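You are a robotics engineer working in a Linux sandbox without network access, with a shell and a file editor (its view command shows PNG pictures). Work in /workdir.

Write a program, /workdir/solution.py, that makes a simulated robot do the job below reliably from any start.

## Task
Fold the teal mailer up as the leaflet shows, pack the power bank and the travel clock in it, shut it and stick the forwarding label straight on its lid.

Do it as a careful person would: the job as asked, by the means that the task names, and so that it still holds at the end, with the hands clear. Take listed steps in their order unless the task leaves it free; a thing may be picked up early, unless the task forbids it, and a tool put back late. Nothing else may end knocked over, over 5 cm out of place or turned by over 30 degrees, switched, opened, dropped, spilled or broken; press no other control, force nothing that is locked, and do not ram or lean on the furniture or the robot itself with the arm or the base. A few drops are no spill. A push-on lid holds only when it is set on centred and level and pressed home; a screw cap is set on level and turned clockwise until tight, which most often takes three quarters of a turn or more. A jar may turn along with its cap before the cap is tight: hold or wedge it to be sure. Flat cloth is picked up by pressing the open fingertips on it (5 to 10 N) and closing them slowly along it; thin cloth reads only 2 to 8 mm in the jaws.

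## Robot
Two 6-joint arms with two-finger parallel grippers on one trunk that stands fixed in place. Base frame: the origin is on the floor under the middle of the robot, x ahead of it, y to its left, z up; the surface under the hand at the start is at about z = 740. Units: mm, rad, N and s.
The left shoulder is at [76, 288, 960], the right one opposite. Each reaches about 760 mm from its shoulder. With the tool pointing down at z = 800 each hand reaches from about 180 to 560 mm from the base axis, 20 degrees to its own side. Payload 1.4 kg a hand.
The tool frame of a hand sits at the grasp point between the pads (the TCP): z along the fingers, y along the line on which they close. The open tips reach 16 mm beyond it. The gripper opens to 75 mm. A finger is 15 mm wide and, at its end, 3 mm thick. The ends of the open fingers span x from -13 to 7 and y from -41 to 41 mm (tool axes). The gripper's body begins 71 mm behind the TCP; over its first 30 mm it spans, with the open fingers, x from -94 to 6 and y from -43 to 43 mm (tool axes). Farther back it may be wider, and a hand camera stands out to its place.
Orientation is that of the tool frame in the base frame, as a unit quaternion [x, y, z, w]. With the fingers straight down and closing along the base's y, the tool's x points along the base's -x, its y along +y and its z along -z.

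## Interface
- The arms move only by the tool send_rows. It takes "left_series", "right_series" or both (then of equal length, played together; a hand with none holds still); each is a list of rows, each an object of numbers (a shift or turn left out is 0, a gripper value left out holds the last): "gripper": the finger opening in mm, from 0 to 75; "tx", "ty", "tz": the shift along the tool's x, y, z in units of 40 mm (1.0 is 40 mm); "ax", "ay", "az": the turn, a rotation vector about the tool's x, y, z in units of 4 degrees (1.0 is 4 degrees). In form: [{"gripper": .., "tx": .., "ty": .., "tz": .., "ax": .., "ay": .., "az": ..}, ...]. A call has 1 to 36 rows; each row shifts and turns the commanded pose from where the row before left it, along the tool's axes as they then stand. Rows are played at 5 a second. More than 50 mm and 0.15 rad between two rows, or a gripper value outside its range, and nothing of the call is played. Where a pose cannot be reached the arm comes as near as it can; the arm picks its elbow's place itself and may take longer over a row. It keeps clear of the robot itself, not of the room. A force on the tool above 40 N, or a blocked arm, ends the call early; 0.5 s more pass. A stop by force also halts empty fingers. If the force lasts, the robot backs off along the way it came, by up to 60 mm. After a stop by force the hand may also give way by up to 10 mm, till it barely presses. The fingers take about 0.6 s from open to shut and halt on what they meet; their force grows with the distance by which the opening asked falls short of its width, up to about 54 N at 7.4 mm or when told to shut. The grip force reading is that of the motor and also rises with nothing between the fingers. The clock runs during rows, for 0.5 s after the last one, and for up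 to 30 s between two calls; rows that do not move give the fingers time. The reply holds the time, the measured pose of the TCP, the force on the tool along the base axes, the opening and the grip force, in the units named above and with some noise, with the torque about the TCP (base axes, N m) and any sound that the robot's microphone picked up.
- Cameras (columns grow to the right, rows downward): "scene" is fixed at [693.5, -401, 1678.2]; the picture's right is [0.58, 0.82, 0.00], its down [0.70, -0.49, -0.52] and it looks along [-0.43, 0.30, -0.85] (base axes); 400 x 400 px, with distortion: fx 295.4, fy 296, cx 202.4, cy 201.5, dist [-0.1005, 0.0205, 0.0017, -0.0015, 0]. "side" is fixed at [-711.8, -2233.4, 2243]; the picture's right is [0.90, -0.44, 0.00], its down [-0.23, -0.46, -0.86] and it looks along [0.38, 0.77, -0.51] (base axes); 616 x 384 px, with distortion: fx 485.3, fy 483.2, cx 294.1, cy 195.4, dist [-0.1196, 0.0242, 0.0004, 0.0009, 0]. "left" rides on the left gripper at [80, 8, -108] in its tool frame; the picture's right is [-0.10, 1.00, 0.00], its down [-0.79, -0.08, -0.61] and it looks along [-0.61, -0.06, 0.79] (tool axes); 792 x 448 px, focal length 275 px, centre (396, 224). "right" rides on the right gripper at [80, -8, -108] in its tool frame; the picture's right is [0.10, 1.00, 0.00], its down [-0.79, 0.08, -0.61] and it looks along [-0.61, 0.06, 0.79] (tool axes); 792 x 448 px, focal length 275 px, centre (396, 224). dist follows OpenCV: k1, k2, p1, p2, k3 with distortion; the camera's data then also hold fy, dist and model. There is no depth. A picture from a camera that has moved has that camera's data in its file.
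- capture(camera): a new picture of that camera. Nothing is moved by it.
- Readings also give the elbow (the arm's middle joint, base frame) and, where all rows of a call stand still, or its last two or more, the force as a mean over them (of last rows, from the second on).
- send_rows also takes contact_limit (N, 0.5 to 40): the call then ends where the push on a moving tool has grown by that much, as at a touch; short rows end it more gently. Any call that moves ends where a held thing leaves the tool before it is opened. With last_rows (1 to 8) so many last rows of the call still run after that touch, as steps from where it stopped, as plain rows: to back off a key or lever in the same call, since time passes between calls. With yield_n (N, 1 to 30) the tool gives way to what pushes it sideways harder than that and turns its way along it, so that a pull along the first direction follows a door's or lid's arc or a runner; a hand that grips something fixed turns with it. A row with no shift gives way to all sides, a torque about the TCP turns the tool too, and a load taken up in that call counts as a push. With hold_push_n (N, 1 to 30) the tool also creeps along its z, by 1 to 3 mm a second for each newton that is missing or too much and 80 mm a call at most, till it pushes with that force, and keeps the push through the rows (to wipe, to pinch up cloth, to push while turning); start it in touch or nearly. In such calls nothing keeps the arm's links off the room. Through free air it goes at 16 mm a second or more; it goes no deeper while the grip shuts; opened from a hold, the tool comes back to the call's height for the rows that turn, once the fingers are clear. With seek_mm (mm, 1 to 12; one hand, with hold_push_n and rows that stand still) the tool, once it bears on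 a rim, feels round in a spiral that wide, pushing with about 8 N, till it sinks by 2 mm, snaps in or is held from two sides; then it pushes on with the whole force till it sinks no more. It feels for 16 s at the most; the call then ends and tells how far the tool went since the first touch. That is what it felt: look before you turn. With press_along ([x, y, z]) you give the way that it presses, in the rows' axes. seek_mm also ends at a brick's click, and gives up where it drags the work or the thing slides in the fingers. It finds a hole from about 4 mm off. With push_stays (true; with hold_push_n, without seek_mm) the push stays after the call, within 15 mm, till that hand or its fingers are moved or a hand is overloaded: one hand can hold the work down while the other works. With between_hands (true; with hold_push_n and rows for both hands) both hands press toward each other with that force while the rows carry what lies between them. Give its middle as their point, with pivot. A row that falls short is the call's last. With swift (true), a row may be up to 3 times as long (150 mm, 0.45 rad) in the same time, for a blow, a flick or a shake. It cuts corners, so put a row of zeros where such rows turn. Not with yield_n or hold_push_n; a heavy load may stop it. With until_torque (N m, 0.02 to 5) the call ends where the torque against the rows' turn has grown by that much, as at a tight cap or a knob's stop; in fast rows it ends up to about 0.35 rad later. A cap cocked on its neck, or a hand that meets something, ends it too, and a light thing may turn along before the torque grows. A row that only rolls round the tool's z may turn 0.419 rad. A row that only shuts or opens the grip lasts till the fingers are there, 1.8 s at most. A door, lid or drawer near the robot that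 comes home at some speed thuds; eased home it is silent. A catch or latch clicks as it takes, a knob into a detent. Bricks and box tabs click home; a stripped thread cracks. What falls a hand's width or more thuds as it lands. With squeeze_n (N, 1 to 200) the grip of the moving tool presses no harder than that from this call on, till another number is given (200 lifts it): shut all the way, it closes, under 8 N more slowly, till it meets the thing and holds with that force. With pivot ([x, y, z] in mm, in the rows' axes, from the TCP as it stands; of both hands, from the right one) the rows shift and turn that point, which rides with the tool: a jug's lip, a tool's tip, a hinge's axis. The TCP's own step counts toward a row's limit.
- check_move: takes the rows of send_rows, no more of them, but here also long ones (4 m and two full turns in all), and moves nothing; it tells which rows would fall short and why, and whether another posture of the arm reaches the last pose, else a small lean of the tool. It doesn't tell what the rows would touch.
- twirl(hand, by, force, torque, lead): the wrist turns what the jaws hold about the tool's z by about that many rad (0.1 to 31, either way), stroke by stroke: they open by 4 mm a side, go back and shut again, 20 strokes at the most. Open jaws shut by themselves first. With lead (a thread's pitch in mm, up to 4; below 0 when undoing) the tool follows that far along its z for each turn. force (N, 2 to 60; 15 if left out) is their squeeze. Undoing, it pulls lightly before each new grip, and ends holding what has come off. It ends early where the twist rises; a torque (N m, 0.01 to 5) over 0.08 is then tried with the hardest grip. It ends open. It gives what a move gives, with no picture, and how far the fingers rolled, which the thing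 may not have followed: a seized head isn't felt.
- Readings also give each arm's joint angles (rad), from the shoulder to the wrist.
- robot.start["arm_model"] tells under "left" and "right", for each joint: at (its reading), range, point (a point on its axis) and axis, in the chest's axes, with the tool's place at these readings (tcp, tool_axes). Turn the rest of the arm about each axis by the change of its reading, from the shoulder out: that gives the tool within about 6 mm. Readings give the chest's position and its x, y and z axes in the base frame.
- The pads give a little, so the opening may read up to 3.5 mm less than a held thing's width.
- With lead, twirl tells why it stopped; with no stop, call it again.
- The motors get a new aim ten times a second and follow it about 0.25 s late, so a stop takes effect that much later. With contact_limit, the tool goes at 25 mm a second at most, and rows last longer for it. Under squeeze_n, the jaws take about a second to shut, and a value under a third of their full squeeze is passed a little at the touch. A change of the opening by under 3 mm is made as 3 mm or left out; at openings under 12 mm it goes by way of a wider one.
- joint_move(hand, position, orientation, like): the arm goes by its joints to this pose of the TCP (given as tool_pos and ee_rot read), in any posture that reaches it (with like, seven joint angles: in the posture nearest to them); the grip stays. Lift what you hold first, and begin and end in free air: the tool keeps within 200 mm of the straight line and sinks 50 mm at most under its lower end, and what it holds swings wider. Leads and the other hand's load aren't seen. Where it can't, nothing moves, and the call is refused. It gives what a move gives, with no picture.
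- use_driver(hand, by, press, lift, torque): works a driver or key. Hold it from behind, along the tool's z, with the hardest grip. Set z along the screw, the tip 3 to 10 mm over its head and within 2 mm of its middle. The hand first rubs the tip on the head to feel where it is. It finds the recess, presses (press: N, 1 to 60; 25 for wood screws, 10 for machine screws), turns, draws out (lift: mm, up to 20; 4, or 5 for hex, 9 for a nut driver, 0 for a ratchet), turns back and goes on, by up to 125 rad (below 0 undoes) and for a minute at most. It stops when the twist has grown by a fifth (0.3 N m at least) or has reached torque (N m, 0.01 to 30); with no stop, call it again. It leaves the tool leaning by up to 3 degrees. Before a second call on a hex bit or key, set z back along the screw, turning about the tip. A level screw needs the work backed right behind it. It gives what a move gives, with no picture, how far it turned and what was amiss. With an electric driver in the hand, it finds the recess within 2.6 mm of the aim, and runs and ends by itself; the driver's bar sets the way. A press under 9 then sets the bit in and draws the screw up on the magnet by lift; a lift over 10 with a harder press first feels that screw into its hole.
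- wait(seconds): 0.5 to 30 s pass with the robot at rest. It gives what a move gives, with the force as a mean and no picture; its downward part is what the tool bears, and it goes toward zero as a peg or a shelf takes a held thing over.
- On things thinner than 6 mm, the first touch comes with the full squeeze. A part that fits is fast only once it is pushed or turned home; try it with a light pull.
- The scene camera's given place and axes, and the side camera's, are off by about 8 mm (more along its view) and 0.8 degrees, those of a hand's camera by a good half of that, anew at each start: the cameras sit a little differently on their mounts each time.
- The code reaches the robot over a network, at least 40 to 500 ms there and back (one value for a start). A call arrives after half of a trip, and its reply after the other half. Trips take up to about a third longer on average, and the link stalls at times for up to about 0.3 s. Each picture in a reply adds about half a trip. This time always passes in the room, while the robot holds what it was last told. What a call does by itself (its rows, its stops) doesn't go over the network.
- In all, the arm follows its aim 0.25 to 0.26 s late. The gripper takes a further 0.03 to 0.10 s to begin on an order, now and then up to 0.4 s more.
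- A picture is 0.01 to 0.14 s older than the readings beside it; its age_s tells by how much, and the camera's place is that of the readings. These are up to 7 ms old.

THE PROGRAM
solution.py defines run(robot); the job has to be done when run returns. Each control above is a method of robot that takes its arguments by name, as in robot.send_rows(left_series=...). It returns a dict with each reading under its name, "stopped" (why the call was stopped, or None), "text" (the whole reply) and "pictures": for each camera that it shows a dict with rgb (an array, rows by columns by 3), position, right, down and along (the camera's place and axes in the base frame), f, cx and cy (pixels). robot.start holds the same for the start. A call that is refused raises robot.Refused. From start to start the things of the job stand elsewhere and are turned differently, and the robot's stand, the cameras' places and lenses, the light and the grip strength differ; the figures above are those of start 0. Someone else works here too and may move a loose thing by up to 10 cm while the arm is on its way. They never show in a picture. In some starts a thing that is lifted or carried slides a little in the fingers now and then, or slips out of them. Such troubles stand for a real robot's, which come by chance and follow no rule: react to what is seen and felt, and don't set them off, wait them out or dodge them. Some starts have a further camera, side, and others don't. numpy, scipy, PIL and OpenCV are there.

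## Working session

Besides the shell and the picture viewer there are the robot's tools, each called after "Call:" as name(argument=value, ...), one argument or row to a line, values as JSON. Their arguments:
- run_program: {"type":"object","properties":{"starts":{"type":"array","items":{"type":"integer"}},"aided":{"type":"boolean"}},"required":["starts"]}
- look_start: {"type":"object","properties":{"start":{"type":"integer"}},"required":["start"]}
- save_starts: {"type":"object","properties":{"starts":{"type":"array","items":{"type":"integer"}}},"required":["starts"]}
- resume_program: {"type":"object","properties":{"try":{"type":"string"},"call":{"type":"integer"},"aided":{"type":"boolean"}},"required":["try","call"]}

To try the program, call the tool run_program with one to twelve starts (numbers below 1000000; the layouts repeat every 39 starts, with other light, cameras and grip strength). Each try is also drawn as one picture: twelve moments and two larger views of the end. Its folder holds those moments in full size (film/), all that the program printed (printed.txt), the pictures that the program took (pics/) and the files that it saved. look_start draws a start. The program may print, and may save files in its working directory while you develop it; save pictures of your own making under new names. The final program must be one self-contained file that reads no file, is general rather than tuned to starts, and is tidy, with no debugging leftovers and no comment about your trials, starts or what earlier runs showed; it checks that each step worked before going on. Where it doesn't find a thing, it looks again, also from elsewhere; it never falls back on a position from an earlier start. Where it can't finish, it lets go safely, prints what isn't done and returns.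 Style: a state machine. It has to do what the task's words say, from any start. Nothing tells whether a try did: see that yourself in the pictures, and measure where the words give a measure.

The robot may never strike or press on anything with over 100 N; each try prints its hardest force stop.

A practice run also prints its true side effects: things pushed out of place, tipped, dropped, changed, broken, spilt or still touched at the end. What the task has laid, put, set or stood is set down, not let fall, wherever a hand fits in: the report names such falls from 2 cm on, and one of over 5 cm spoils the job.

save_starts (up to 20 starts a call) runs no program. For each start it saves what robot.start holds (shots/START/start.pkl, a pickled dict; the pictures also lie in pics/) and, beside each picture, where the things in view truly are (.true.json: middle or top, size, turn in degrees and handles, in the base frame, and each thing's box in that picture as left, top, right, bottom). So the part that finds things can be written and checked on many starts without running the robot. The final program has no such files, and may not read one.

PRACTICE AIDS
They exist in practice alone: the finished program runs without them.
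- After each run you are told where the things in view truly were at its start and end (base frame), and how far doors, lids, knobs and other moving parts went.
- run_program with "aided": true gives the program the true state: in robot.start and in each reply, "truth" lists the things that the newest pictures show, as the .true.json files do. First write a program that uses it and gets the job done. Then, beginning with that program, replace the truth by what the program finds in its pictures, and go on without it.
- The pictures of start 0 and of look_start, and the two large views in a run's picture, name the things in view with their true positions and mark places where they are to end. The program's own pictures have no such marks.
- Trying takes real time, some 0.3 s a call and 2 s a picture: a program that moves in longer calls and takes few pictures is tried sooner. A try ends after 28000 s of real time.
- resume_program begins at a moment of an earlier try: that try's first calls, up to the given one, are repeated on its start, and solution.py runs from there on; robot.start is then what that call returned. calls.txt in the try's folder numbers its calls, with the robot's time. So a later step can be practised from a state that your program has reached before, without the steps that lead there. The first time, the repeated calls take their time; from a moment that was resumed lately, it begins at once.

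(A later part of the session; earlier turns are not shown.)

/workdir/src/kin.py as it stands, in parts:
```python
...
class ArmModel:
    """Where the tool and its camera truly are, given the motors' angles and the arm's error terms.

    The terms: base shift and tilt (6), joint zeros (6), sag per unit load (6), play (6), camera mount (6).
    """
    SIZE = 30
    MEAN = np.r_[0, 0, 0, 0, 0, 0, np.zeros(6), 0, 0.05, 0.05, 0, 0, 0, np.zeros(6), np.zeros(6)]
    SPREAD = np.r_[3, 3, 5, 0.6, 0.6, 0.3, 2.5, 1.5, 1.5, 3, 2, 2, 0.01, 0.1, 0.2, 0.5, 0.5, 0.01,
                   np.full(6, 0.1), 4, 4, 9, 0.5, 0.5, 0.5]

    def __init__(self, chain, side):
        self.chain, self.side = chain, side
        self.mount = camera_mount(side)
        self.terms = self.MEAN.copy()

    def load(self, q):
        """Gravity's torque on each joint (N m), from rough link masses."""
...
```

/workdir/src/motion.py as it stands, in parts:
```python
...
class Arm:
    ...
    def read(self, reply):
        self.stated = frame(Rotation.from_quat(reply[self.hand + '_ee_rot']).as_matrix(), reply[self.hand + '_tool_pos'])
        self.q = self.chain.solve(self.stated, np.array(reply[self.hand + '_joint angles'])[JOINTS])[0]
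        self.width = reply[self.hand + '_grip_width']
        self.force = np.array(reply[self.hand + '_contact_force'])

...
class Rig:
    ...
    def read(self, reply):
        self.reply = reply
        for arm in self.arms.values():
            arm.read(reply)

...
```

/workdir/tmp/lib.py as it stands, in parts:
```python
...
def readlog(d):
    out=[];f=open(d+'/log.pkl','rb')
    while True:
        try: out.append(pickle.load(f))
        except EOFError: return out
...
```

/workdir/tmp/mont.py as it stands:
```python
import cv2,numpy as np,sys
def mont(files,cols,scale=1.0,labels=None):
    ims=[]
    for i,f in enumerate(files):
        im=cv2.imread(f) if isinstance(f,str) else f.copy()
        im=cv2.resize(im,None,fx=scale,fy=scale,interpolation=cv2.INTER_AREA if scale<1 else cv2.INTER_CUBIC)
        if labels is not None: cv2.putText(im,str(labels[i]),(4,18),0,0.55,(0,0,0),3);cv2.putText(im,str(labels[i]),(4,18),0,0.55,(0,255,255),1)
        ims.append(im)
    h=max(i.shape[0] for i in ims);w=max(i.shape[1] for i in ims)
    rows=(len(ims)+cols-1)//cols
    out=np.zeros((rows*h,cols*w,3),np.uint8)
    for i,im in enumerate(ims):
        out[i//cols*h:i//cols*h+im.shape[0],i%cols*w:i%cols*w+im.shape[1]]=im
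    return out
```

```bash
cd /workdir; cat src/edges.py src/estimate.py
```

```text
# ---------------------------------------------------------------- pictures

class View:
    """A picture with its lens, and the colour measures that tell card, table and gripper apart."""

    def __init__(self, picture):
        self.rgb = np.asarray(picture['rgb'])[..., :3]
        self.focal = np.array([picture['f'], picture.get('fy', picture['f'])], float)
        self.centre = np.array([picture['cx'], picture['cy']], float) - 0.5
        axes = np.array([picture['right'], picture['down'], picture['along']], float).T
        self.stated = frame(orthonormal(axes), picture['position'])
        if 'dist' in picture:
            K = np.array([[self.focal[0], 0, self.centre[0]], [0, self.focal[1], self.centre[1]], [0, 0, 1]])
            self.rgb = cv2.undistort(np.ascontiguousarray(self.rgb), K, np.array(picture['dist'], float))
        smooth = cv2.GaussianBlur(self.rgb.astype(np.float32), (0, 0), 0.7)
        r, g, b = smooth[..., 0], smooth[..., 1], smooth[..., 2]
        self.teal = (g - r) / (g + r + 20)
        self.wood = (r - b) / (r + b + 40)
        self.red, self.green = r.copy(), g.copy()
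        self.size = np.array(self.rgb.shape[1::-1])

    def project(self, points):
        """Pixels of points given in the camera's frame."""
        return points[..., :2] / np.maximum(points[..., 2:], 1.0) * self.focal + self.centre

    def rays(self, pixels):
        flat = (np.asarray(pixels, float) - self.centre) / self.focal
        return np.concatenate([flat, np.ones_like(flat[..., :1])], -1)

    def inside(self, pixels, margin=3):
        return ((pixels >= margin) & (pixels < self.size - margin)).all(-1)


def sample(image, pixels):
    """Values of an image at a two-dimensional array of pixels."""
    pixels = np.clip(pixels, -1e4, 1e4).astype(np.float32)
    return cv2.remap(image, pixels[..., 0], pixels[..., 1], cv2.INTER_LINEAR, borderMode=cv2.BORDER_REPLICATE)


def peaks(strength, offsets):
    """Place and height of each row's highest peak, to a fraction of a step."""
    rows = np.arange(len(strength))
    k = np.clip(strength.argmax(1), 1, strength.shape[1] - 2)
    a, b, c = strength[rows, k - 1], strength[rows, k], strength[rows, k + 1]
    shift = np.clip(0.5 * (a - c) / np.minimum(a - 2 * b + c, -1e-6), -1, 1)
    return offsets[k] + shift * (offsets[1] - offsets[0]), b


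def fingertip_pixels(views):
    """The two open fingertips in a hand's pictures: the only things that stay dark in all of them."""
    liveliness = [2.0 * v.rgb.max(-1) - v.rgb.min(-1) for v in views]
    image = cv2.GaussianBlur(np.percentile(liveliness, 70, axis=0).astype(np.float32), (0, 0), 0.6)
    image = cv2.resize(image[140:260, 270:522], None, fx=4, fy=4, interpolation=cv2.INTER_LINEAR)
    tips = []
    for start in (0, 504):
        half = image[:, start:start + 504]
        dark, bright = np.percentile(half[-60:], 10), np.median(half[:160])
        count, labels, stats, _ = cv2.connectedComponentsWithStats((half < (dark + bright) / 2).astype(np.uint8))
        if count < 2:
            return None
        rows, columns = np.nonzero(labels == 1 + stats[1:, cv2.CC_STAT_AREA].argmax())
        cap = rows < rows.min() + 8
        tips.append(((columns[cap].mean() + start + 0.5) / 4 + 269.5, rows.min() / 4 + 139.5))
    return np.array(tips)


# ---------------------------------------------------------------- what is believed about arms and mailer

HANDS = ('left', 'right')
SIDE = {'left': 1, 'right': -1}
TIP = np.array([6.0, 38.7, 15.0])


class Shot:
    """A hand camera's picture with the motor angles at which it was taken."""

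    def __init__(self, hand, view, q, load, lean, slack=1.0):
        self.hand, self.view, self.q, self.load, self.lean, self.slack = hand, view, q, load, lean, slack
        self.camera = None


class Edges:
    """Places in one picture at which edges of the card were found."""

    def __init__(self, shot, points, owner, normal, found, weight, sought):
        self.shot, self.points, self.owner, self.normal = shot, points, owner, normal
        self.found, self.weight, self.sought = found, weight, sought
        self.miss = np.zeros(len(points))


class Belief:
    """One Gaussian over both arms' error terms, the mailer's place and its crease angles."""
    ARM = {'left': slice(0, ArmModel.SIZE), 'right': slice(ArmModel.SIZE, 2 * ArmModel.SIZE)}
    PLACE = slice(2 * ArmModel.SIZE, 2 * ArmModel.SIZE + 6)
    SHAPE = slice(PLACE.stop, PLACE.stop + BLANK.count)
    SIZE = SHAPE.stop
    WOBBLE = np.array([0.7, 0.7, 0.7, 0.2, 0.2, 0.2])

    def __init__(self, models):
        self.models = models
        self.mean = np.r_[ArmModel.MEAN, ArmModel.MEAN, 400, 0, TABLE_Z + CARD / 2, 0, 0, -90, np.zeros(BLANK.count)]
        self.cov = np.diag(np.r_[ArmModel.SPREAD, ArmModel.SPREAD, 30, 30, 0.05, 0.02, 0.02, 8,
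                                 np.full(BLANK.count, 0.02)] ** 2)

    def box(self, mean=None):
        place = (self.mean if mean is None else mean)[self.PLACE]
        return frame(rot_z(place[5]) @ rot_exp(np.radians([place[3], place[4], 0])), place[:3])

    @property
    def shape(self):
        return self.mean[self.SHAPE]

    def angle(self, name):
        return self.shape[BLANK.index[name]]

    def doubt(self, name):
        i = self.SHAPE.start + BLANK.index[name]
        return np.sqrt(self.cov[i, i])

    def reset(self, i, value, spread):
        self.cov[i, :] = self.cov[:, i] = 0
        self.cov[i, i], self.mean[i] = spread ** 2, value

    def expect(self, name, angle, spread):
        self.reset(self.SHAPE.start + BLANK.index[name], angle, spread)

    def put(self, x, y, yaw, shift, twist):
        for k, value, spread in ((0, x, shift), (1, y, shift), (5, yaw, twist)):
            self.reset(self.PLACE.start + k, value, spread)

    def loosen(self, shift, twist):
        for k, spread in ((0, shift), (1, shift), (5, twist)):
            self.cov[self.PLACE.start + k, self.PLACE.start + k] += spread ** 2

    def publish(self):
        for hand in HANDS:
            self.models[hand].terms = self.mean[self.ARM[hand]].copy()

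    def see_fingertips(self, hand, view, pixels):
        """Fix the camera's place on the hand from where it sees the open fingertips."""
        model, part = self.models[hand], self.ARM[hand]
        tips = np.array([TIP * (1, -1, 1), TIP])

        def pixels_at(terms):
            return view.project(apply(inverse(model.true_mount(terms)), tips)).ravel()
        mean = self.mean.copy()
        for _ in range(4):
            now = pixels_at(mean[part])
            H = np.zeros((4, self.SIZE))
            for k in range(24, 30):
                H[:, part.start + k] = (pixels_at(mean[part] + 0.01 * np.eye(ArmModel.SIZE)[k]) - now) / 0.01
            gain = self.cov @ H.T @ np.linalg.inv(H @ self.cov @ H.T + 0.3 ** 2 * np.eye(4))
            mean = self.mean + gain @ (pixels.ravel() - now + H @ (mean - self.mean))
        if np.abs(pixels_at(mean[part]) - pixels.ravel()).max() > 1.5:
            return False
        self.mean, self.cov = mean, self.cov - gain @ H @ self.cov
        self.publish()
        return True

    def camera(self, shot, mean, wobble):
        C, J = self.models[shot.hand].camera(mean[self.ARM[shot.hand]], shot.q, shot.load, shot.lean)
        return frame(rot_exp(np.radians(wobble[3:])) @ C[:3, :3], C[:3, 3] + wobble[:3]), J

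    def find_edges(self, shot, C, mean, reach):
        """Seek the card's outline across each edge that the camera should see, within reach pixels."""
        view, frames = shot.view, BLANK.frames(mean[self.SHAPE])
        to_camera = inverse(C) @ self.box(mean)
        eye = inverse(to_camera)[:3, 3]
        R, t = frames[BLANK.owner, :3, :3], frames[BLANK.owner, :3, 3]
        middle, along, outward = (np.einsum('nij,nj->ni', R, v) for v in (BLANK.edge, BLANK.along, BLANK.outward))
        middle, face = middle + t, R[:, :, 2]
        sight = middle - eye
        distance = np.linalg.norm(sight, axis=1)
        across = cross(along, sight)
        across /= np.linalg.norm(across, axis=1)[:, None] + 1e-9
        across *= np.where((across * outward).sum(1) < 0, -1, 1)[:, None]
        lift = np.sign((across * face).sum(1)) * CARD / 2
        rim = middle + lift[:, None] * face
        seen = apply(to_camera, rim)
        pixels = view.project(seen)
        keep = (seen[:, 2] > 20) & view.inside(pixels, 6) & (np.abs((along * sight).sum(1)) < 0.97 * distance)
        step = (distance / view.focal[0])[:, None] * across
        hits = BLANK.cast(frames, eye, middle - 0.5 * outward)
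        keep &= ~(hits < 1 - 4.0 / distance).any(0)
        for pixels_out in (2.0, 5.0):
            keep &= ~np.isfinite(BLANK.cast(frames, eye, rim + pixels_out * step)).any(0)
        chosen = np.flatnonzero(keep)
        if len(chosen) < 5:
            return None
        pixels = pixels[chosen]
        tangent = view.project(apply(to_camera, (rim + along)[chosen])) - pixels
        normal = np.c_[tangent[:, 1], -tangent[:, 0]] / (np.linalg.norm(tangent, axis=1)[:, None] + 1e-9)
        normal *= np.sign(((view.project(apply(to_camera, (rim + step)[chosen])) - pixels) * normal).sum(1))[:, None]
        offsets = np.arange(-reach - 4, reach + 4.01, 0.5)
        line = pixels[:, None] + offsets[None, :, None] * normal[:, None]
        teal, wood, red = sample(view.teal, line), sample(view.wood, line), sample(view.red, line)
        rise = (red[:, 9:-7] - red[:, 7:-9]) * ((teal[:, :-16] > 0.12) & (wood[:, 16:] > 0.08))
        offsets = offsets[8:-8]
        shift, height = peaks(rise * np.exp(-(offsets / reach) ** 2 / 4), offsets)
        good = height > 4
        points = BLANK.edge[chosen] + lift[chosen, None] * (0, 0, 1)
        return Edges(shot, points[good], BLANK.owner[chosen][good], normal[good],
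                     (pixels + shift[:, None] * normal)[good], np.ones(good.sum()), len(chosen))

    def linearise(self, edges, C, camera_jacobian, mean):
        """Pixel misses of the found edges, and their change with the state and with the picture's wobble."""
        view, box = edges.shot.view, self.box(mean)
        frames = box @ BLANK.frames(mean[self.SHAPE])
        world = np.einsum('nij,nj->ni', frames[edges.owner, :3, :3], edges.points) + frames[edges.owner, :3, 3]
        seen = apply(inverse(C), world)
        seen[:, 2] = np.maximum(seen[:, 2], 5.0)
        edges.miss = ((edges.found - view.project(seen)) * edges.normal).sum(1)
        scaled = edges.normal * view.focal / seen[:, 2:]
        pull = np.c_[scaled, -(scaled * seen[:, :2]).sum(1) / seen[:, 2]] @ C[:3, :3].T
        by_camera = -np.c_[pull, cross(world - C[:3, 3], pull)]
        J = np.zeros((len(world), self.SIZE))
        J[:, self.ARM[edges.shot.hand]] = by_camera @ camera_jacobian
        box_axes = np.c_[box[:3, :2], (0, 0, 1)]
        J[:, self.PLACE] = np.c_[pull, np.radians(cross(world - box[:3, 3], pull) @ box_axes)]
        axes = np.einsum('kij,kj->ki', frames[:, :3, :3], BLANK.axis)
        pivots = np.einsum('kij,kj->ki', frames[:, :3, :3], BLANK.pivot) + frames[:, :3, 3]
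        swing = cross(world, pull) @ axes.T - pull @ cross(axes, pivots).T
        J[:, self.SHAPE] = np.radians(swing) * BLANK.carries[:, edges.owner].T
        J[:, self.SHAPE.start] = 0
        return J, by_camera * np.r_[1, 1, 1, np.radians([1, 1, 1])]

    def fit(self, shots, reaches=(14, 9, 6, 4, 3), start=None):
        """Fit the pictures. Gives the mean, covariance and edges; the belief itself is left as it is."""
        size = self.SIZE + 6 * len(shots)
        prior = np.r_[self.mean, np.zeros(size - self.SIZE)]
        knowledge = np.zeros((size, size))
        knowledge[:self.SIZE, :self.SIZE] = np.linalg.inv(self.cov)
        wobbles = [slice(self.SIZE + 6 * i, self.SIZE + 6 * i + 6) for i in range(len(shots))]
        for shot, part in zip(shots, wobbles):
            knowledge[part, part] = np.diag((shot.slack * self.WOBBLE) ** -2)
        x = prior.copy()
        if start is not None:
            x[:self.SIZE] = start
        for reach in reaches:
            found = [self.find_edges(shot, self.camera(shot, x, x[part])[0], x, reach)
                     for shot, part in zip(shots, wobbles)]
            for _ in range(3):
                H, g = knowledge.copy(), knowledge @ (prior - x)
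                for shot, part, edges in zip(shots, wobbles, found):
                    shot.camera, camera_jacobian = self.camera(shot, x, x[part])
                    if edges is None or not len(edges.points):
                        continue
                    J = np.zeros((len(edges.points), size))
                    J[:, :self.SIZE], J[:, part] = self.linearise(edges, shot.camera, camera_jacobian, x)
                    noise = 0.3 * reach
                    weight = edges.weight / noise ** 2 / (1 + (edges.miss / noise) ** 2)
                    H += J.T @ (J * weight[:, None])
                    g += J.T @ (edges.miss * weight)
                x = x + np.linalg.solve(H, g)
        return x[:self.SIZE], np.linalg.inv(H)[:self.SIZE, :self.SIZE], [e for e in found if e is not None]

    def adopt(self, mean, cov):
        self.mean, self.cov = mean.copy(), (cov + cov.T) / 2
        self.publish()
```

```bash
cd /workdir; cat src/motion.py src/dev.py exp.py tmp/lib.py
```

```text
# ---------------------------------------------------------------- moving the arms

def blend(A, B, t, point=(0, 0, 0)):
    """A frame part way from A to B; the given tool point goes in a straight line."""
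    R = A[:3, :3] @ rot_exp(t * rot_log(A[:3, :3].T @ B[:3, :3]))
    return frame(R, (1 - t) * apply(A, point) + t * apply(B, point) - R @ point)


def apart(A, B, point=(0, 0, 0)):
    """Distance (mm) and angle (degrees) between two frames."""
    angle = np.degrees(np.linalg.norm(rot_log(A[:3, :3].T @ B[:3, :3])))
    return np.linalg.norm(apply(A, point) - apply(B, point)), angle


def densify(start, goals, step, angle=5.0, point=(0, 0, 0)):
    """Frames, one a row, that lead from start through the goals."""
    path = []
    for goal in goals:
        distance, twist = apart(start, goal, point)
        count = max(1, int(np.ceil(max(distance / step, twist / angle) - 1e-6)))
        path += [blend(start, goal, (i + 1) / count, point) for i in range(count)]
        start = goal
    return path


class Unreachable(Exception):
    pass


class Arm:
    """One arm: its readings, the pose last commanded, and rows that make up for the joints' friction."""
    FRICTION = np.radians([0.33, 1.1, 0.65, 0.45, 0.62, 0.45])

    def __init__(self, hand, start):
        self.hand, self.side = hand, SIDE[hand]
        chest = frame(orthonormal(np.array(start['chest axes']).T), start['chest position'])
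        self.chain = Chain(start['arm_model'][hand], chest)
        self.model = ArmModel(self.chain, self.side)
        self.friction, self.bias = self.FRICTION.copy(), np.zeros(6)
        self.read(start)
        self.resync()
        self.opening = 75.0 if self.width > 70 else self.width

    def read(self, reply):
        self.stated = frame(Rotation.from_quat(reply[self.hand + '_ee_rot']).as_matrix(), reply[self.hand + '_tool_pos'])
        self.q = self.chain.solve(self.stated, np.array(reply[self.hand + '_joint angles'])[JOINTS])[0]
        self.width = reply[self.hand + '_grip_width']
        self.force = np.array(reply[self.hand + '_contact_force'])

    def resync(self):
        self.command, self.q_command = self.stated.copy(), self.q.copy()

    @property
    def lean(self):
        """Which way each joint is being urged, from -1 to 1."""
        return np.clip((self.q_command - self.q - self.bias) / self.friction, -1, 1)

    @property
    def tool(self):
        return self.model.tool(self.q, self.lean)

    def joint_path(self, frames, q=None):
        q, path = self.q if q is None else q, []
        for T in frames:
            q, miss = self.model.solve(T, q)
            if miss > 1.0:
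                raise Unreachable(f'the {self.hand} hand cannot reach {np.round(T[:3, 3])}')
            path.append(q)
        return path

    def commands(self, path):
        """Joint commands that lead each joint by its friction along a path of wanted angles."""
        lead, last, out = self.lean * self.friction, self.q, []
        for q in path:
            lead = np.clip(lead + 12 * (q - last), -self.friction, self.friction)
            out.append(np.clip(q + lead + self.bias, *(self.chain.limits + (0.004, -0.004)).T))
            last = q
        return out

    def rows(self, commands, openings):
        rows = []
        for q, opening in zip(commands, openings):
            T = self.chain.forward(q)[0]
            step = inverse(self.command) @ T
            values = np.r_[step[:3, 3] / 40, np.degrees(rot_log(step[:3, :3])) / 4]
            rows.append(dict(zip(('tx', 'ty', 'tz', 'ax', 'ay', 'az'), map(float, values))))
            if opening is not None:
                rows[-1]['gripper'] = self.opening = float(opening)
            self.command, self.q_command = T, q
        return rows

    def even(self, commands):
        """The same commands with steps put in wherever one would be too long for a row."""
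        out, last = [], self.q_command
        for q in commands:
            distance, angle = apart(self.chain.forward(last)[0], self.chain.forward(q)[0])
            count = int(np.ceil(max(distance / 46, angle / 8.0, 1e-6)))
            out += [last + (q - last) * (i + 1) / count for i in range(count)]
            last = q
        return out


class Rig:
    """Both arms and the robot that plays their rows."""

    def __init__(self, robot):
        self.robot, self.reply = robot, robot.start
        self.arms = {hand: Arm(hand, robot.start) for hand in HANDS}
        self.sounds = ''

    def read(self, reply):
        self.reply = reply
        for arm in self.arms.values():
            arm.read(reply)

    def play(self, commands, openings=None, rest=0, **options):
        """Play joint commands (per hand). Returns False if the robot stopped or fell short."""
        commands = {hand: self.arms[hand].even(list(c)) or [self.arms[hand].q_command] for hand, c in commands.items()}
        length = max(len(c) for c in commands.values()) + rest
        commands = {hand: c + [c[-1]] * (length - len(c)) for hand, c in commands.items()}
        for first in range(0, length, 36):
            series = {}
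            for hand, c in commands.items():
                part = c[first:first + 36]
                series[hand + '_series'] = self.arms[hand].rows(part, [(openings or {}).get(hand)] * len(part))
            self.read(self.robot.send_rows(**series, **options))
            if self.reply['stopped'] or 'short by' in self.reply['text']:
                for hand in commands:
                    self.arms[hand].resync()
                return False
        return True

    def follow(self, hand, frames, opening=None, rest=0, **options):
        arm = self.arms[hand]
        return self.play({hand: arm.commands(arm.joint_path(frames))}, {hand: opening}, rest, **options)

    def move(self, hand, goals, step=30.0, angle=6.0, point=(0, 0, 0), **options):
        goals = goals if isinstance(goals, list) else [goals]
        return self.follow(hand, densify(self.arms[hand].tool, goals, step, angle, point), **options)

    def shot(self, hand, slack=1.0):
        arm = self.arms[hand]
        view = View(self.robot.capture(camera=hand)['pictures'][hand])
        q = arm.chain.solve(view.stated @ inverse(arm.model.mount), arm.q)[0]
        return Shot(hand, view, q, arm.model.load(q), arm.lean, slack)


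import pickle, time, sys, os
np.set_printoptions(precision=1, suppress=True, linewidth=200)

class Log:
    def __init__(s, robot):
        s.robot = robot; s.start = robot.start; s.Refused = robot.Refused; s.n = 0; s.truth = {}
        s.f = open('log.pkl', 'wb'); s.dump('start', {}, robot.start)
    def dump(s, name, kw, r):
        r = dict(r); r['pictures'] = {c: {k: v for k, v in p.items() if k != 'rgb'} for c, p in r.get('pictures', {}).items()}
        s.now = {t['name']: t for t in r.get('truth', [])}; s.truth.update(s.now)
        pickle.dump((s.n, name, kw, r, time.time()), s.f); s.f.flush()
        for l in r.get('text', '').split('\n'):
            if 'short' in l or 'stopped' in l or 'sound' in l or 'hear' in l or 'click' in l: print('   !!', s.n, l)
    def __getattr__(s, name):
        def call(**kw):
            s.n += 1
            r = getattr(s.robot, name)(**kw); s.dump(name, kw, r); return r
        return call

SHORT = {'teal mailer ' + k: v for k, v in {'front wall': 'front', 'back wall': 'back', 'lid': 'lid', 'tuck flap': 'tuck', **{f'{a} {b}': c + d for a, d in (('left', 'L'), ('right', 'R')) for b, c in (('front ear', 'front_ear'), ('back ear', 'back_ear'), ('lid wing', 'wing'), ('outer wall', 'outer'), ('wall top', 'top'), ('inner wall', 'inner'))}}.items()}
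def true_angles(log): return {SHORT[n]: t['now'] for n, t in log.now.items() if n in SHORT}
def show_truth(log, tag=''):
    m = log.now.get('teal mailer', {})
    print('   T', log.n, tag, m.get('centre'), m.get('yaw'), m.get('tilt'), ' '.join(f'{k}={v:.0f}' for k, v in sorted(true_angles(log).items()) if abs(v) > 0.5))
def run(robot):
    robot = Log(robot); rig = Rig(robot); rng = np.random.default_rng(1)
    m = robot.truth['teal mailer']; c = np.array(m['centre'])
    home = {'left': [230, 330, 960], 'right': [230, -330, 960]}
    for h in home: rig.move(h, frame(DOWN, home[h]))
    rec = []
    for h, sg in (('left', 1), ('right', -1)):
        arm = rig.arms[h]; n = 0
        while n < 24:
            p = c + [rng.uniform(-130, 100), sg*rng.uniform(-40, 200), 0]; p[2] = rng.uniform(800, 900)
            R = rot_z(-sg*rng.uniform(-40, 110)) @ rot_y(rng.uniform(-30, 25)) @ rot_x(rng.uniform(-35, 35)) @ DOWN
            cam = p + R @ [80, 0, -108]; v = R @ unit([-.45, 0, .89])
            hit = cam + v*(740-cam[2])/v[2]
            if v[2] > -0.4 or np.linalg.norm(hit-c) > 130 or p[0] < 280 or (p[2] < 860 and p[1] > 170): continue
            try: path = np.array(arm.joint_path(densify(arm.tool, [frame(R, p)], 30, 6)))
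            except Unreachable: continue
            if np.minimum(path-arm.chain.limits[:, 0], arm.chain.limits[:, 1]-path)[2:].min(initial=1) < .12 or path[:, 2].min() < .6: continue
            T = frame(R, p)
            rig.move(h, T, rest=3, opening=40 if n % 4 == 3 else 75); rec.append((h, 'big', path[-1], arm.q, arm.q_command))
            e = [apart(arm.tool, T)[0]]
            for k in range(3):
                if k == 1: T = frame(R, p + rng.normal(size=3) * 4)
                q0 = arm.q; qd = arm.joint_path([T])[0]
                rig.follow(h, [T], rest=3); rec.append((h, k, qd, arm.q, arm.q_command)); e.append(apart(arm.tool, T)[0])
            print(h, np.array(e))
            rec.append((h, 'shot', rig.shot(h).lean)); n += 1
        rig.move(h, [frame(None, [0, 0, 20]) @ arm.tool, frame(DOWN, home[h])])
    pickle.dump(rec, open('rec.pkl', 'wb'))
import sys,glob,pickle,json
for p in('geom','kin','model','edges','estimate','motion'): exec(open(f'/workdir/src/{p}.py').read())
np.set_printoptions(precision=1,suppress=True,linewidth=200)
from mont import mont
def readlog(d):
    out=[];f=open(d+'/log.pkl','rb')
    while True:
        try: out.append(pickle.load(f))
        except EOFError: return out
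def pictures(d):
    L=readlog(d);files=sorted((f for f in glob.glob(d+'/pics/*.png') if not f.split('/')[-1].startswith('000')),key=lambda f:int(f.split('/')[-1].split('_')[0]))
    n=sum(name=='capture' for _,name,_,_,_ in L);files=files[len(files)-n:]
    out=[];last=L[0][3];k=0
    for n,name,kw,r,t in L:
        if 'clock' in r: last=r
        if name=='capture':
            c=kw['camera'];p=dict(r['pictures'][c]);p['rgb']=cv2.imread(files[k])[:,:,::-1];k+=1
            out.append((p,c,last,n,r))
    return out
```

View /workdir/start0/pics/000_scene.png

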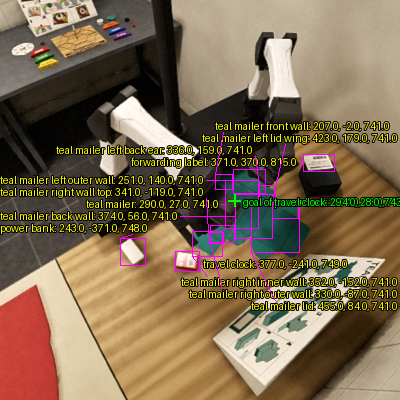

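View /workdir/runs/005_start3/pics/007_left.png

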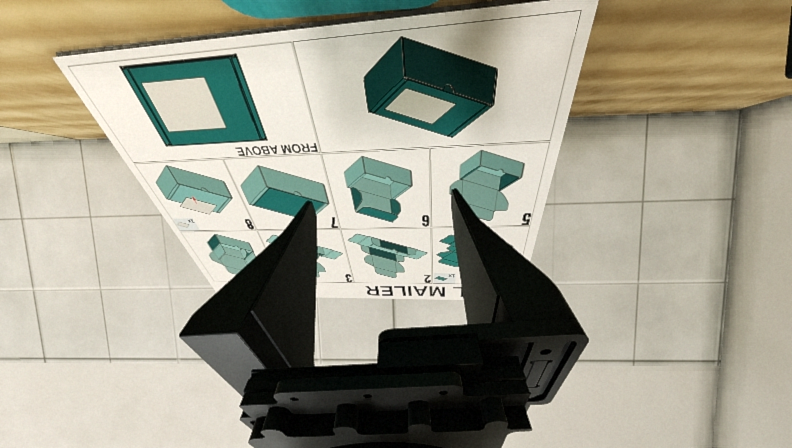

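```bash
cd /workdir; cat shots/3/pics/000_scene.true.json | head -150; ls shots/3 shots/3/pics
```

```text
{"time_s": 0.0, "things": [{"name": "teal mailer", "centre": [458.0, 48.0, 741.0], "size": [176.0, 113.0, 3.0], "yaw": -90.0, "tilt": 0, "foot_top_z": [740.0, 743.0], "box": [153, 219, 221, 270]}, {"name": "power bank", "centre": [457.0, -260.0, 748.0], "size": [46.0, 88.0, 17.0], "yaw": -92.0, "tilt": 0, "foot_top_z": [740.0, 757.0], "box": [115, 321, 170, 353]}, {"name": "teal mailer inside", "top": [462.0, 48.0, 743.0], "size": [132.0, 86.0], "yaw": -90.0}, {"name": "travel clock", "centre": [588.0, -161.0, 749.0], "size": [54.0, 72.0, 18.0], "yaw": -71.0, "tilt": 0, "foot_top_z": [740.0, 758.0], "box": [206, 298, 247, 326]}, {"name": "forwarding label", "centre": [588.0, 305.0, 815.0], "size": [100.0, 70.0, 0.0], "yaw": -66.0, "tilt": 0, "foot_top_z": [815.0, 816.0], "box": [246, 162, 281, 181]}, {"name": "teal mailer left front ear", "centre": [371.0, 157.0, 741.0], "handles": [[374.0, 177.0, 741.0]], "moves": "turns", "axis": [1.0, 0.01, 0.0], "pivot": [369.0, 132.0, 741.0], "now": -0.0, "shut_open": [90.0, 0.0], "box": [153, 207, 180, 219]}, {"name": "teal mailer front wall", "centre": [371.0, 47.0, 741.0], "moves": "turns", "axis": [-0.01, 1.0, 0.0], "pivot": [402.0, 48.0, 741.0], "now": 0.0, "shut_open": [90.0, 0.0], "box": [127, 216, 176, 261]}, {"name": "teal mailer left outer wall", "centre": [457.0, 168.0, 741.0], "moves": "turns", "axis": [1.0, 0.01, 0.0], "pivot": [457.0, 136.0, 741.0], "now": -0.0, "shut_open": [90.0, 0.0], "box": [176, 206, 227, 225]}, {"name": "teal mailer left wall top", "centre": [457.0, 203.0, 741.0], "moves": "turns", "axis": [1.0, 0.01, 0.0], "pivot": [457.0, 199.0, 741.0], "now": -0.0, "shut_open": [90.0, 0.0], "box": [185,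 205, 225, 212]}, {"name": "teal mailer left inner wall", "centre": [457.0, 237.0, 741.0], "handles": [[456.0, 261.0, 741.0]], "moves": "turns", "axis": [1.0, 0.01, 0.0], "pivot": [457.0, 206.0, 741.0], "now": 0.0, "shut_open": [90.0, 0.0], "box": [185, 194, 229, 210]}, {"name": "teal mailer right front ear", "centre": [373.0, -63.0, 741.0], "handles": [[377.0, -82.0, 741.0]], "moves": "turns", "axis": [-1.0, -0.01, 0.0], "pivot": [370.0, -37.0, 741.0], "now": -0.0, "shut_open": [90.0, 0.0], "box": [125, 257, 152, 276]}, {"name": "teal mailer left back ear", "centre": [544.0, 159.0, 741.0], "handles": [[540.0, 178.0, 741.0]], "moves": "turns", "axis": [1.0, 0.01, 0.0], "pivot": [546.0, 134.0, 741.0], "now": 0.0, "shut_open": [90.0, 0.0], "box": [222, 215, 246, 229]}, {"name": "teal mailer right outer wall", "centre": [459.0, -72.0, 741.0], "moves": "turns", "axis": [-1.0, -0.01, 0.0], "pivot": [459.0, -40.0, 741.0], "now": -0.0, "shut_open": [90.0, 0.0], "box": [143, 262, 204, 290]}, {"name": "teal mailer back wall", "centre": [546.0, 49.0, 741.0], "moves": "turns", "axis": [0.01, -1.0, 0.0], "pivot": [515.0, 49.0, 741.0], "now": -0.0, "shut_open": [90.0, 0.0], "box": [205, 226, 246, 274]}, {"name": "teal mailer right wall top", "centre": [460.0, -107.0, 741.0], "moves": "turns", "axis": [-1.0, -0.01, 0.0], "pivot": [460.0, -103.0, 741.0], "now": -0.0, "shut_open": [90.0, 0.0], "box": [144, 280, 196, 291]}, {"name": "teal mailer right back ear", "centre": [546.0, -61.0, 741.0], "handles": [[542.0, -81.0, 741.0]], "moves": "turns", "axis": [-1.0, -0.01, 0.0], "pivot": [548.0, -36.0, 741.0], "now": -0.0, "shut_open": [90.0, 0.0], "box": [201, 269, 233, 289]}]}shots/3:
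pics
start.pkl

shots/3/pics:
000_left.json
000_left.png
000_left.true.json
000_right.json
000_right.png
000_right.true.json
000_scene.json
000_scene.png
000_scene.true.json
000_side.json
000_side.png
000_side.true.json
```

```bash
cd /workdir; python3 - <<'E'
import json,glob
seen={}
for f in glob.glob('shots/3/pics/*.true.json')+glob.glob('start0/pics/*.json'):
    d=json.load(open(f))
    for t in d.get('things',[]):
        seen.setdefault((f.split('/')[0],t['name']),t)
for k,t in sorted(seen.items()):
    t=dict(t);t.pop('box',None);print(k[0],t)
E
ls start0 start0/pics; python3 - <<'E'
import cv2,numpy as np
im=cv2.imread('/workdir/runs/005_start3/pics/007_left.png')
src=np.float32([[598,0],[54,55],[216,297],[528,300]])
c=cv2.resize(im[20:170,90:330],None,fx=5,fy=5,interpolation=cv2.INTER_CUBIC)
cv2.imwrite('/workdir/tmp/a.png',c)
E
```

```text
shots {'name': 'forwarding label', 'centre': [588.0, 305.0, 815.0], 'size': [100.0, 70.0, 0.0], 'yaw': -66.0, 'tilt': 0, 'foot_top_z': [815.0, 816.0]}
shots {'name': 'power bank', 'centre': [457.0, -260.0, 748.0], 'size': [46.0, 88.0, 17.0], 'yaw': -92.0, 'tilt': 0, 'foot_top_z': [740.0, 757.0]}
shots {'name': 'teal mailer', 'centre': [458.0, 48.0, 741.0], 'size': [176.0, 113.0, 3.0], 'yaw': -90.0, 'tilt': 0, 'foot_top_z': [740.0, 743.0]}
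shots {'name': 'teal mailer back wall', 'centre': [546.0, 49.0, 741.0], 'moves': 'turns', 'axis': [0.01, -1.0, 0.0], 'pivot': [515.0, 49.0, 741.0], 'now': -0.0, 'shut_open': [90.0, 0.0]}
shots {'name': 'teal mailer front wall', 'centre': [371.0, 47.0, 741.0], 'moves': 'turns', 'axis': [-0.01, 1.0, 0.0], 'pivot': [402.0, 48.0, 741.0], 'now': 0.0, 'shut_open': [90.0, 0.0]}
shots {'name': 'teal mailer inside', 'top': [462.0, 48.0, 743.0], 'size': [132.0, 86.0], 'yaw': -90.0}
shots {'name': 'teal mailer left back ear', 'centre': [544.0, 159.0, 741.0], 'handles': [[540.0, 178.0, 741.0]], 'moves': 'turns', 'axis': [1.0, 0.01, 0.0], 'pivot': [546.0, 134.0, 741.0], 'now': 0.0, 'shut_open': [90.0, 0.0]}
shots {'name': 'teal mailer left front ear', 'centre': [371.0, 157.0, 741.0], 'handles': [[374.0, 177.0, 741.0]], 'moves': 'turns', 'axis': [1.0, 0.01, 0.0], 'pivot': [369.0, 132.0, 741.0], 'now': -0.0, 'shut_open': [90.0, 0.0]}
shots {'name': 'teal mailer left inner wall', 'centre': [457.0, 237.0, 741.0], 'handles': [[456.0, 261.0, 741.0]], 'moves': 'turns', 'axis': [1.0, 0.01, 0.0], 'pivot': [457.0, 206.0, 741.0], 'now': 0.0, 'shut_open': [90.0, 0.0]}
shots {'name': 'teal mailer left outer wall', 'centre': [457.0, 168.0, 741.0], 'moves': 'turns', 'axis': [1.0, 0.01, 0.0], 'pivot': [457.0, 136.0, 741.0], 'now': -0.0, 'shut_open': [90.0, 0.0]}
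shots {'name': 'teal mailer left wall top', 'centre': [457.0, 203.0, 741.0], 'moves': 'turns', 'axis': [1.0, 0.01, 0.0], 'pivot': [457.0, 199.0, 741.0], 'now': -0.0, 'shut_open': [90.0, 0.0]}
shots {'name': 'teal mailer right back ear', 'centre': [546.0, -61.0, 741.0], 'handles': [[542.0, -81.0, 741.0]], 'moves': 'turns', 'axis': [-1.0, -0.01, 0.0], 'pivot': [548.0, -36.0, 741.0], 'now': -0.0, 'shut_open': [90.0, 0.0]}
shots {'name': 'teal mailer right front ear', 'centre': [373.0, -63.0, 741.0], 'handles': [[377.0, -82.0, 741.0]], 'moves': 'turns', 'axis': [-1.0, -0.01, 0.0], 'pivot': [370.0, -37.0, 741.0], 'now': -0.0, 'shut_open': [90.0, 0.0]}
shots {'name': 'teal mailer right outer wall', 'centre': [459.0, -72.0, 741.0], 'moves': 'turns', 'axis': [-1.0, -0.01, 0.0], 'pivot': [459.0, -40.0, 741.0], 'now': -0.0, 'shut_open': [90.0, 0.0]}
shots {'name': 'teal mailer right wall top', 'centre': [460.0, -107.0, 741.0], 'moves': 'turns', 'axis': [-1.0, -0.01, 0.0], 'pivot': [460.0, -103.0, 741.0], 'now': -0.0, 'shut_open': [90.0, 0.0]}
shots {'name': 'travel clock', 'centre': [588.0, -161.0, 749.0], 'size': [54.0, 72.0, 18.0], 'yaw': -71.0, 'tilt': 0, 'foot_top_z': [740.0, 758.0]}
start0:
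pics

start0/pics:
000_left.json
000_left.png
000_right.json
000_right.png
000_scene.json
000_scene.png
000_side.json
000_side.png
```

View /workdir/tmp/a.png

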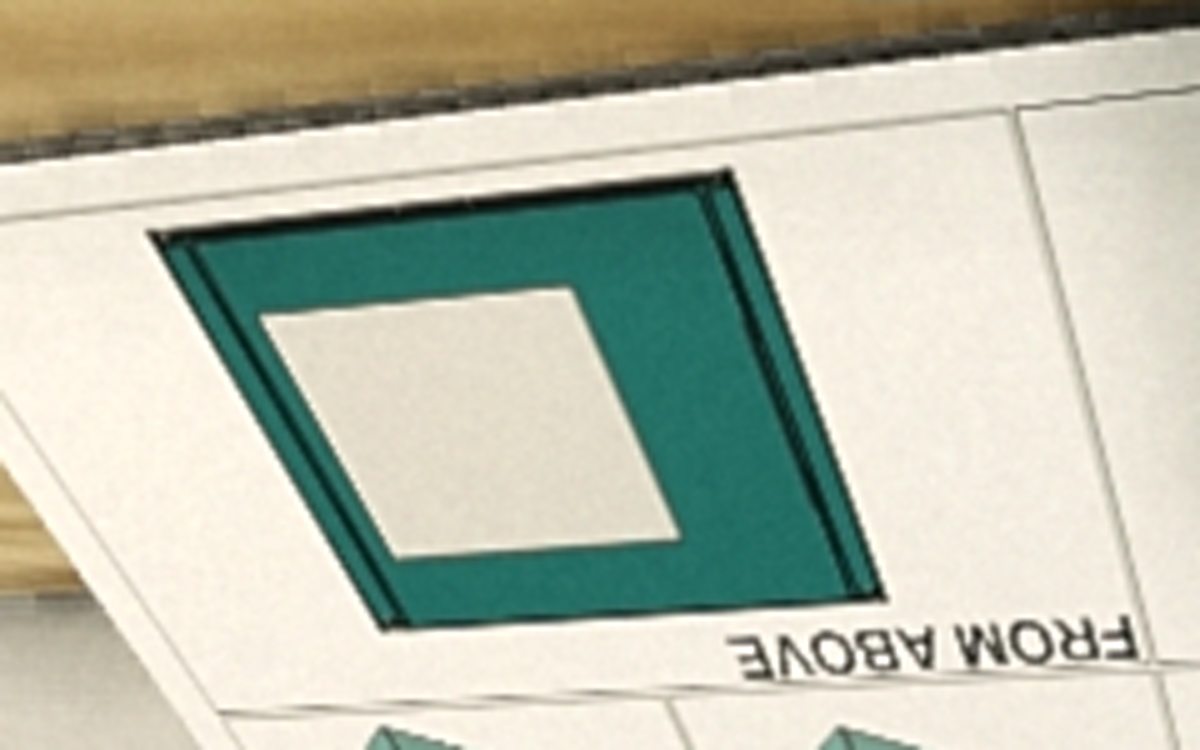

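```bash
cd /workdir; python3 - <<'E'
import cv2,numpy as np
src=np.float32([[150,232],[733,170],[885,600],[383,630]])
dst=np.float32([[89.6,-58],[-89.6,-58],[-89.6,58],[89.6,58]])
H=cv2.getPerspectiveTransform(src,dst)
print(cv2.perspectiveTransform(np.float32([[[260,315],[572,287],[682,538],[395,560],[195,245],[705,190]]]),H))
E
grep -h -o '"name": "[^"]*"' -r shots/*/pics/*.true.json | sort | uniq -c
```

```text
[[[ 70.120415 -35.356274]
  [-29.978422 -34.90367 ]
  [-30.435514  34.975925]
  [ 70.985     35.774628]
  [ 78.03944  -53.854652]
  [-79.7578   -54.250557]]]
    156 "name": "forwarding label"
     24 "name": "label feeder"
    156 "name": "power bank"
    120 "name": "teal mailer back wall"
    144 "name": "teal mailer front wall"
    156 "name": "teal mailer inside"
    100 "name": "teal mailer left back ear"
    136 "name": "teal mailer left front ear"
    100 "name": "teal mailer left inner wall"
     56 "name": "teal mailer left lid wing"
    140 "name": "teal mailer left outer wall"
    136 "name": "teal mailer left wall top"
     52 "name": "teal mailer lid"
    104 "name": "teal mailer right back ear"
    124 "name": "teal mailer right front ear"
    100 "name": "teal mailer right inner wall"
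     64 "name": "teal mailer right lid wing"
    140 "name": "teal mailer right outer wall"
    132 "name": "teal mailer right wall top"
     44 "name": "teal mailer tuck flap"
    156 "name": "teal mailer"
    156 "name": "travel clock"
```

```bash
cd /workdir
python3 - <<'E'
import re
p='/workdir/src/kin.py';s=open(p).read()
s=s.replace("MEAN = np.r_[0, 0, 0, 0, 0, 0, np.zeros(6), 0, 0.05, 0.05, 0, 0, 0, np.zeros(6), np.zeros(6)]",
"MEAN = np.r_[0, 0, -2, 0, -0.5, 0, np.zeros(6), 0, 0.03, 0.21, 0.46, 0.45, 0,\n                 -0.17, -0.06, -0.02, 0, -0.08, -0.02, np.zeros(6)]")
s=s.replace("0.01, 0.1, 0.2, 0.5, 0.5, 0.01,\n                   np.full(6, 0.1)","0.01, 0.05, 0.1, 0.25, 0.25, 0.01,\n                   np.full(6, 0.06)")
open(p,'w').write(s)
p='/workdir/src/estimate.py';s=open(p).read()
s=s.replace("TIP = np.array([6.0, 38.7, 15.0])","TIP = np.array([6.0, 39.2, 15.0])")
open(p,'w').write(s)
E
cat tmp/t7.py; cat runs/007_start24/calls.txt | head -5; python3 - <<'E'
import sys;sys.path.insert(0,'/workdir/tmp')
from lib import *
L=readlog('/workdir/runs/007_start24')
print(L[5][1],L[5][3]['text']); print(L[5][3].keys())
E
```

```text
from lib import *
import time
for d in sorted(glob.glob('/workdir/runs/007*')):
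    L=readlog(d);st=L[0][3];arms={h:Arm(h,st) for h in HANDS};bel=Belief({h:arms[h].model for h in HANDS})
    m=[t for t in st['truth'] if t['name']=='teal mailer'][0]
    bel.put(m['centre'][0]+5,m['centre'][1]-5,m['yaw']+2,20,5)
    rec=[r for r in pickle.load(open(d+'/rec.pkl','rb')) if r[1]=='shot']
    P=pictures(d);shots=[]
    for (p,h,r,n,_),rr in zip(P,rec):
        a=arms[h];a.read(r);v=View(p);q=a.chain.solve(v.stated@inverse(a.model.mount),a.q)[0]
        shots.append(Shot(h,v,q,a.model.load(q),rr[2]));shots[-1].w=r[h+'_grip_width']
    for h in HANDS:
        S=[s.view for s in shots if s.hand==h and s.w>70];t=fingertip_pixels(S[:6]);t2=fingertip_pixels([s.view for s in shots if s.hand==h and s.w<70])
        w1=np.mean([s.w for s in shots if s.hand==h and s.w>70]);w2=np.mean([s.w for s in shots if s.hand==h and s.w<70])
        a,b=np.linalg.norm(t[0]-t[1]),np.linalg.norm(t2[0]-t2[1]);print(h,t.ravel(),fingertip_pixels(S[6:]).ravel(),'sep',a*(w1-w2)/(a-b)-w1+75)
        if 'notips' not in sys.argv: print(bel.see_fingertips(h,S[0],t),bel.mean[bel.ARM[h]][24:])
    E={h:[] for h in HANDS};t0=time.time()
    for s in shots:
        C0=bel.camera(s,bel.mean,np.zeros(6))[0]
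        mean,cov,ed=bel.fit([s],(30,20,14,9,6,4,3) if len(E[s.hand])<3 else (9,6,4,3));bel.adopt(mean,cov)
        M=inverse(arms[s.hand].model.true_mount(arms[s.hand].model.terms))
        A,B=C0@M,s.camera@M;E[s.hand].append(np.r_[B[:3,3]-A[:3,3],np.degrees(rot_log(B[:3,:3]@A[:3,:3].T)),len(ed[0].miss),np.median(abs(ed[0].miss))])
    print('time',(time.time()-t0)/len(shots),'box',bel.mean[bel.PLACE],m['centre'],m['yaw'])
    for h in HANDS:
        e=np.array(E[h]);print(h,np.linalg.norm(e[:,:3],axis=1),'\n rms',np.sqrt((e[8:]**2).mean(0)).round(2).tolist())
        print('   ',arms[h].model.terms.round(2).tolist())
1 2.6 s send_rows
2 4.9 s send_rows
3 8.5 s send_rows
4 10.3 s send_rows
5 12.1 s send_rows
send_rows clock: 12.1
left_tool_pos: [325.2, 116.6, 829.2]
left_ee_rot: [0.248, 0.947, -0.104, 0.175]
left_contact_force: [4.5, -1.2, -0.8]
left_mean force: [3.89, -1.42, -1.24]
left_torque: [0.04, 0.0, -0.02]
left_grip_width: 75.0
left_gripper_force: 0.0
left_joint angles: [0.548, 0.185, 0.0, 2.276, 0.283, 1.473, 0.056]
left_elbow: [119.1, 264.0, 1218.8]
right_tool_pos: [229.7, -330.9, 961.8]
right_ee_rot: [0.001, 1.0, -0.003, 0.003]
right_contact_force: [2.2, 0.5, 1.0]
right_mean force: [2.25, 0.7, 1.01]
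right_torque: [0.01, -0.02, 0.0]
right_grip_width: 75.0
right_gripper_force: 0.1
right_joint angles: [-0.138, -0.22, 0.0, 2.093, 1.262, 1.576, -0.138]
right_elbow: [23.0, -295.0, 1217.9]
left joints allow a turn about the tool's z of: [2.269, -2.094]
chest position: [-0.0, 0.0, 960.0]
chest axes: [[1.0, 0.0, 0.0], [0.0, 1.0, 0.0], [0.0, 0.0, 1.0]]
dict_keys(['stopped', 'text', 'clock', 'left_tool_pos', 'left_ee_rot', 'left_contact_force', 'left_mean force', 'left_torque', 'left_grip_width', 'left_gripper_force', 'left_joint angles', 'left_elbow', 'right_tool_pos', 'right_ee_rot', 'right_contact_force', 'right_mean force', 'right_torque', 'right_grip_width', 'right_gripper_force', 'right_joint angles', 'right_elbow', "left joints allow a turn about the tool's z of", 'chest position', 'chest axes', 'truth', 'pictures'])
```

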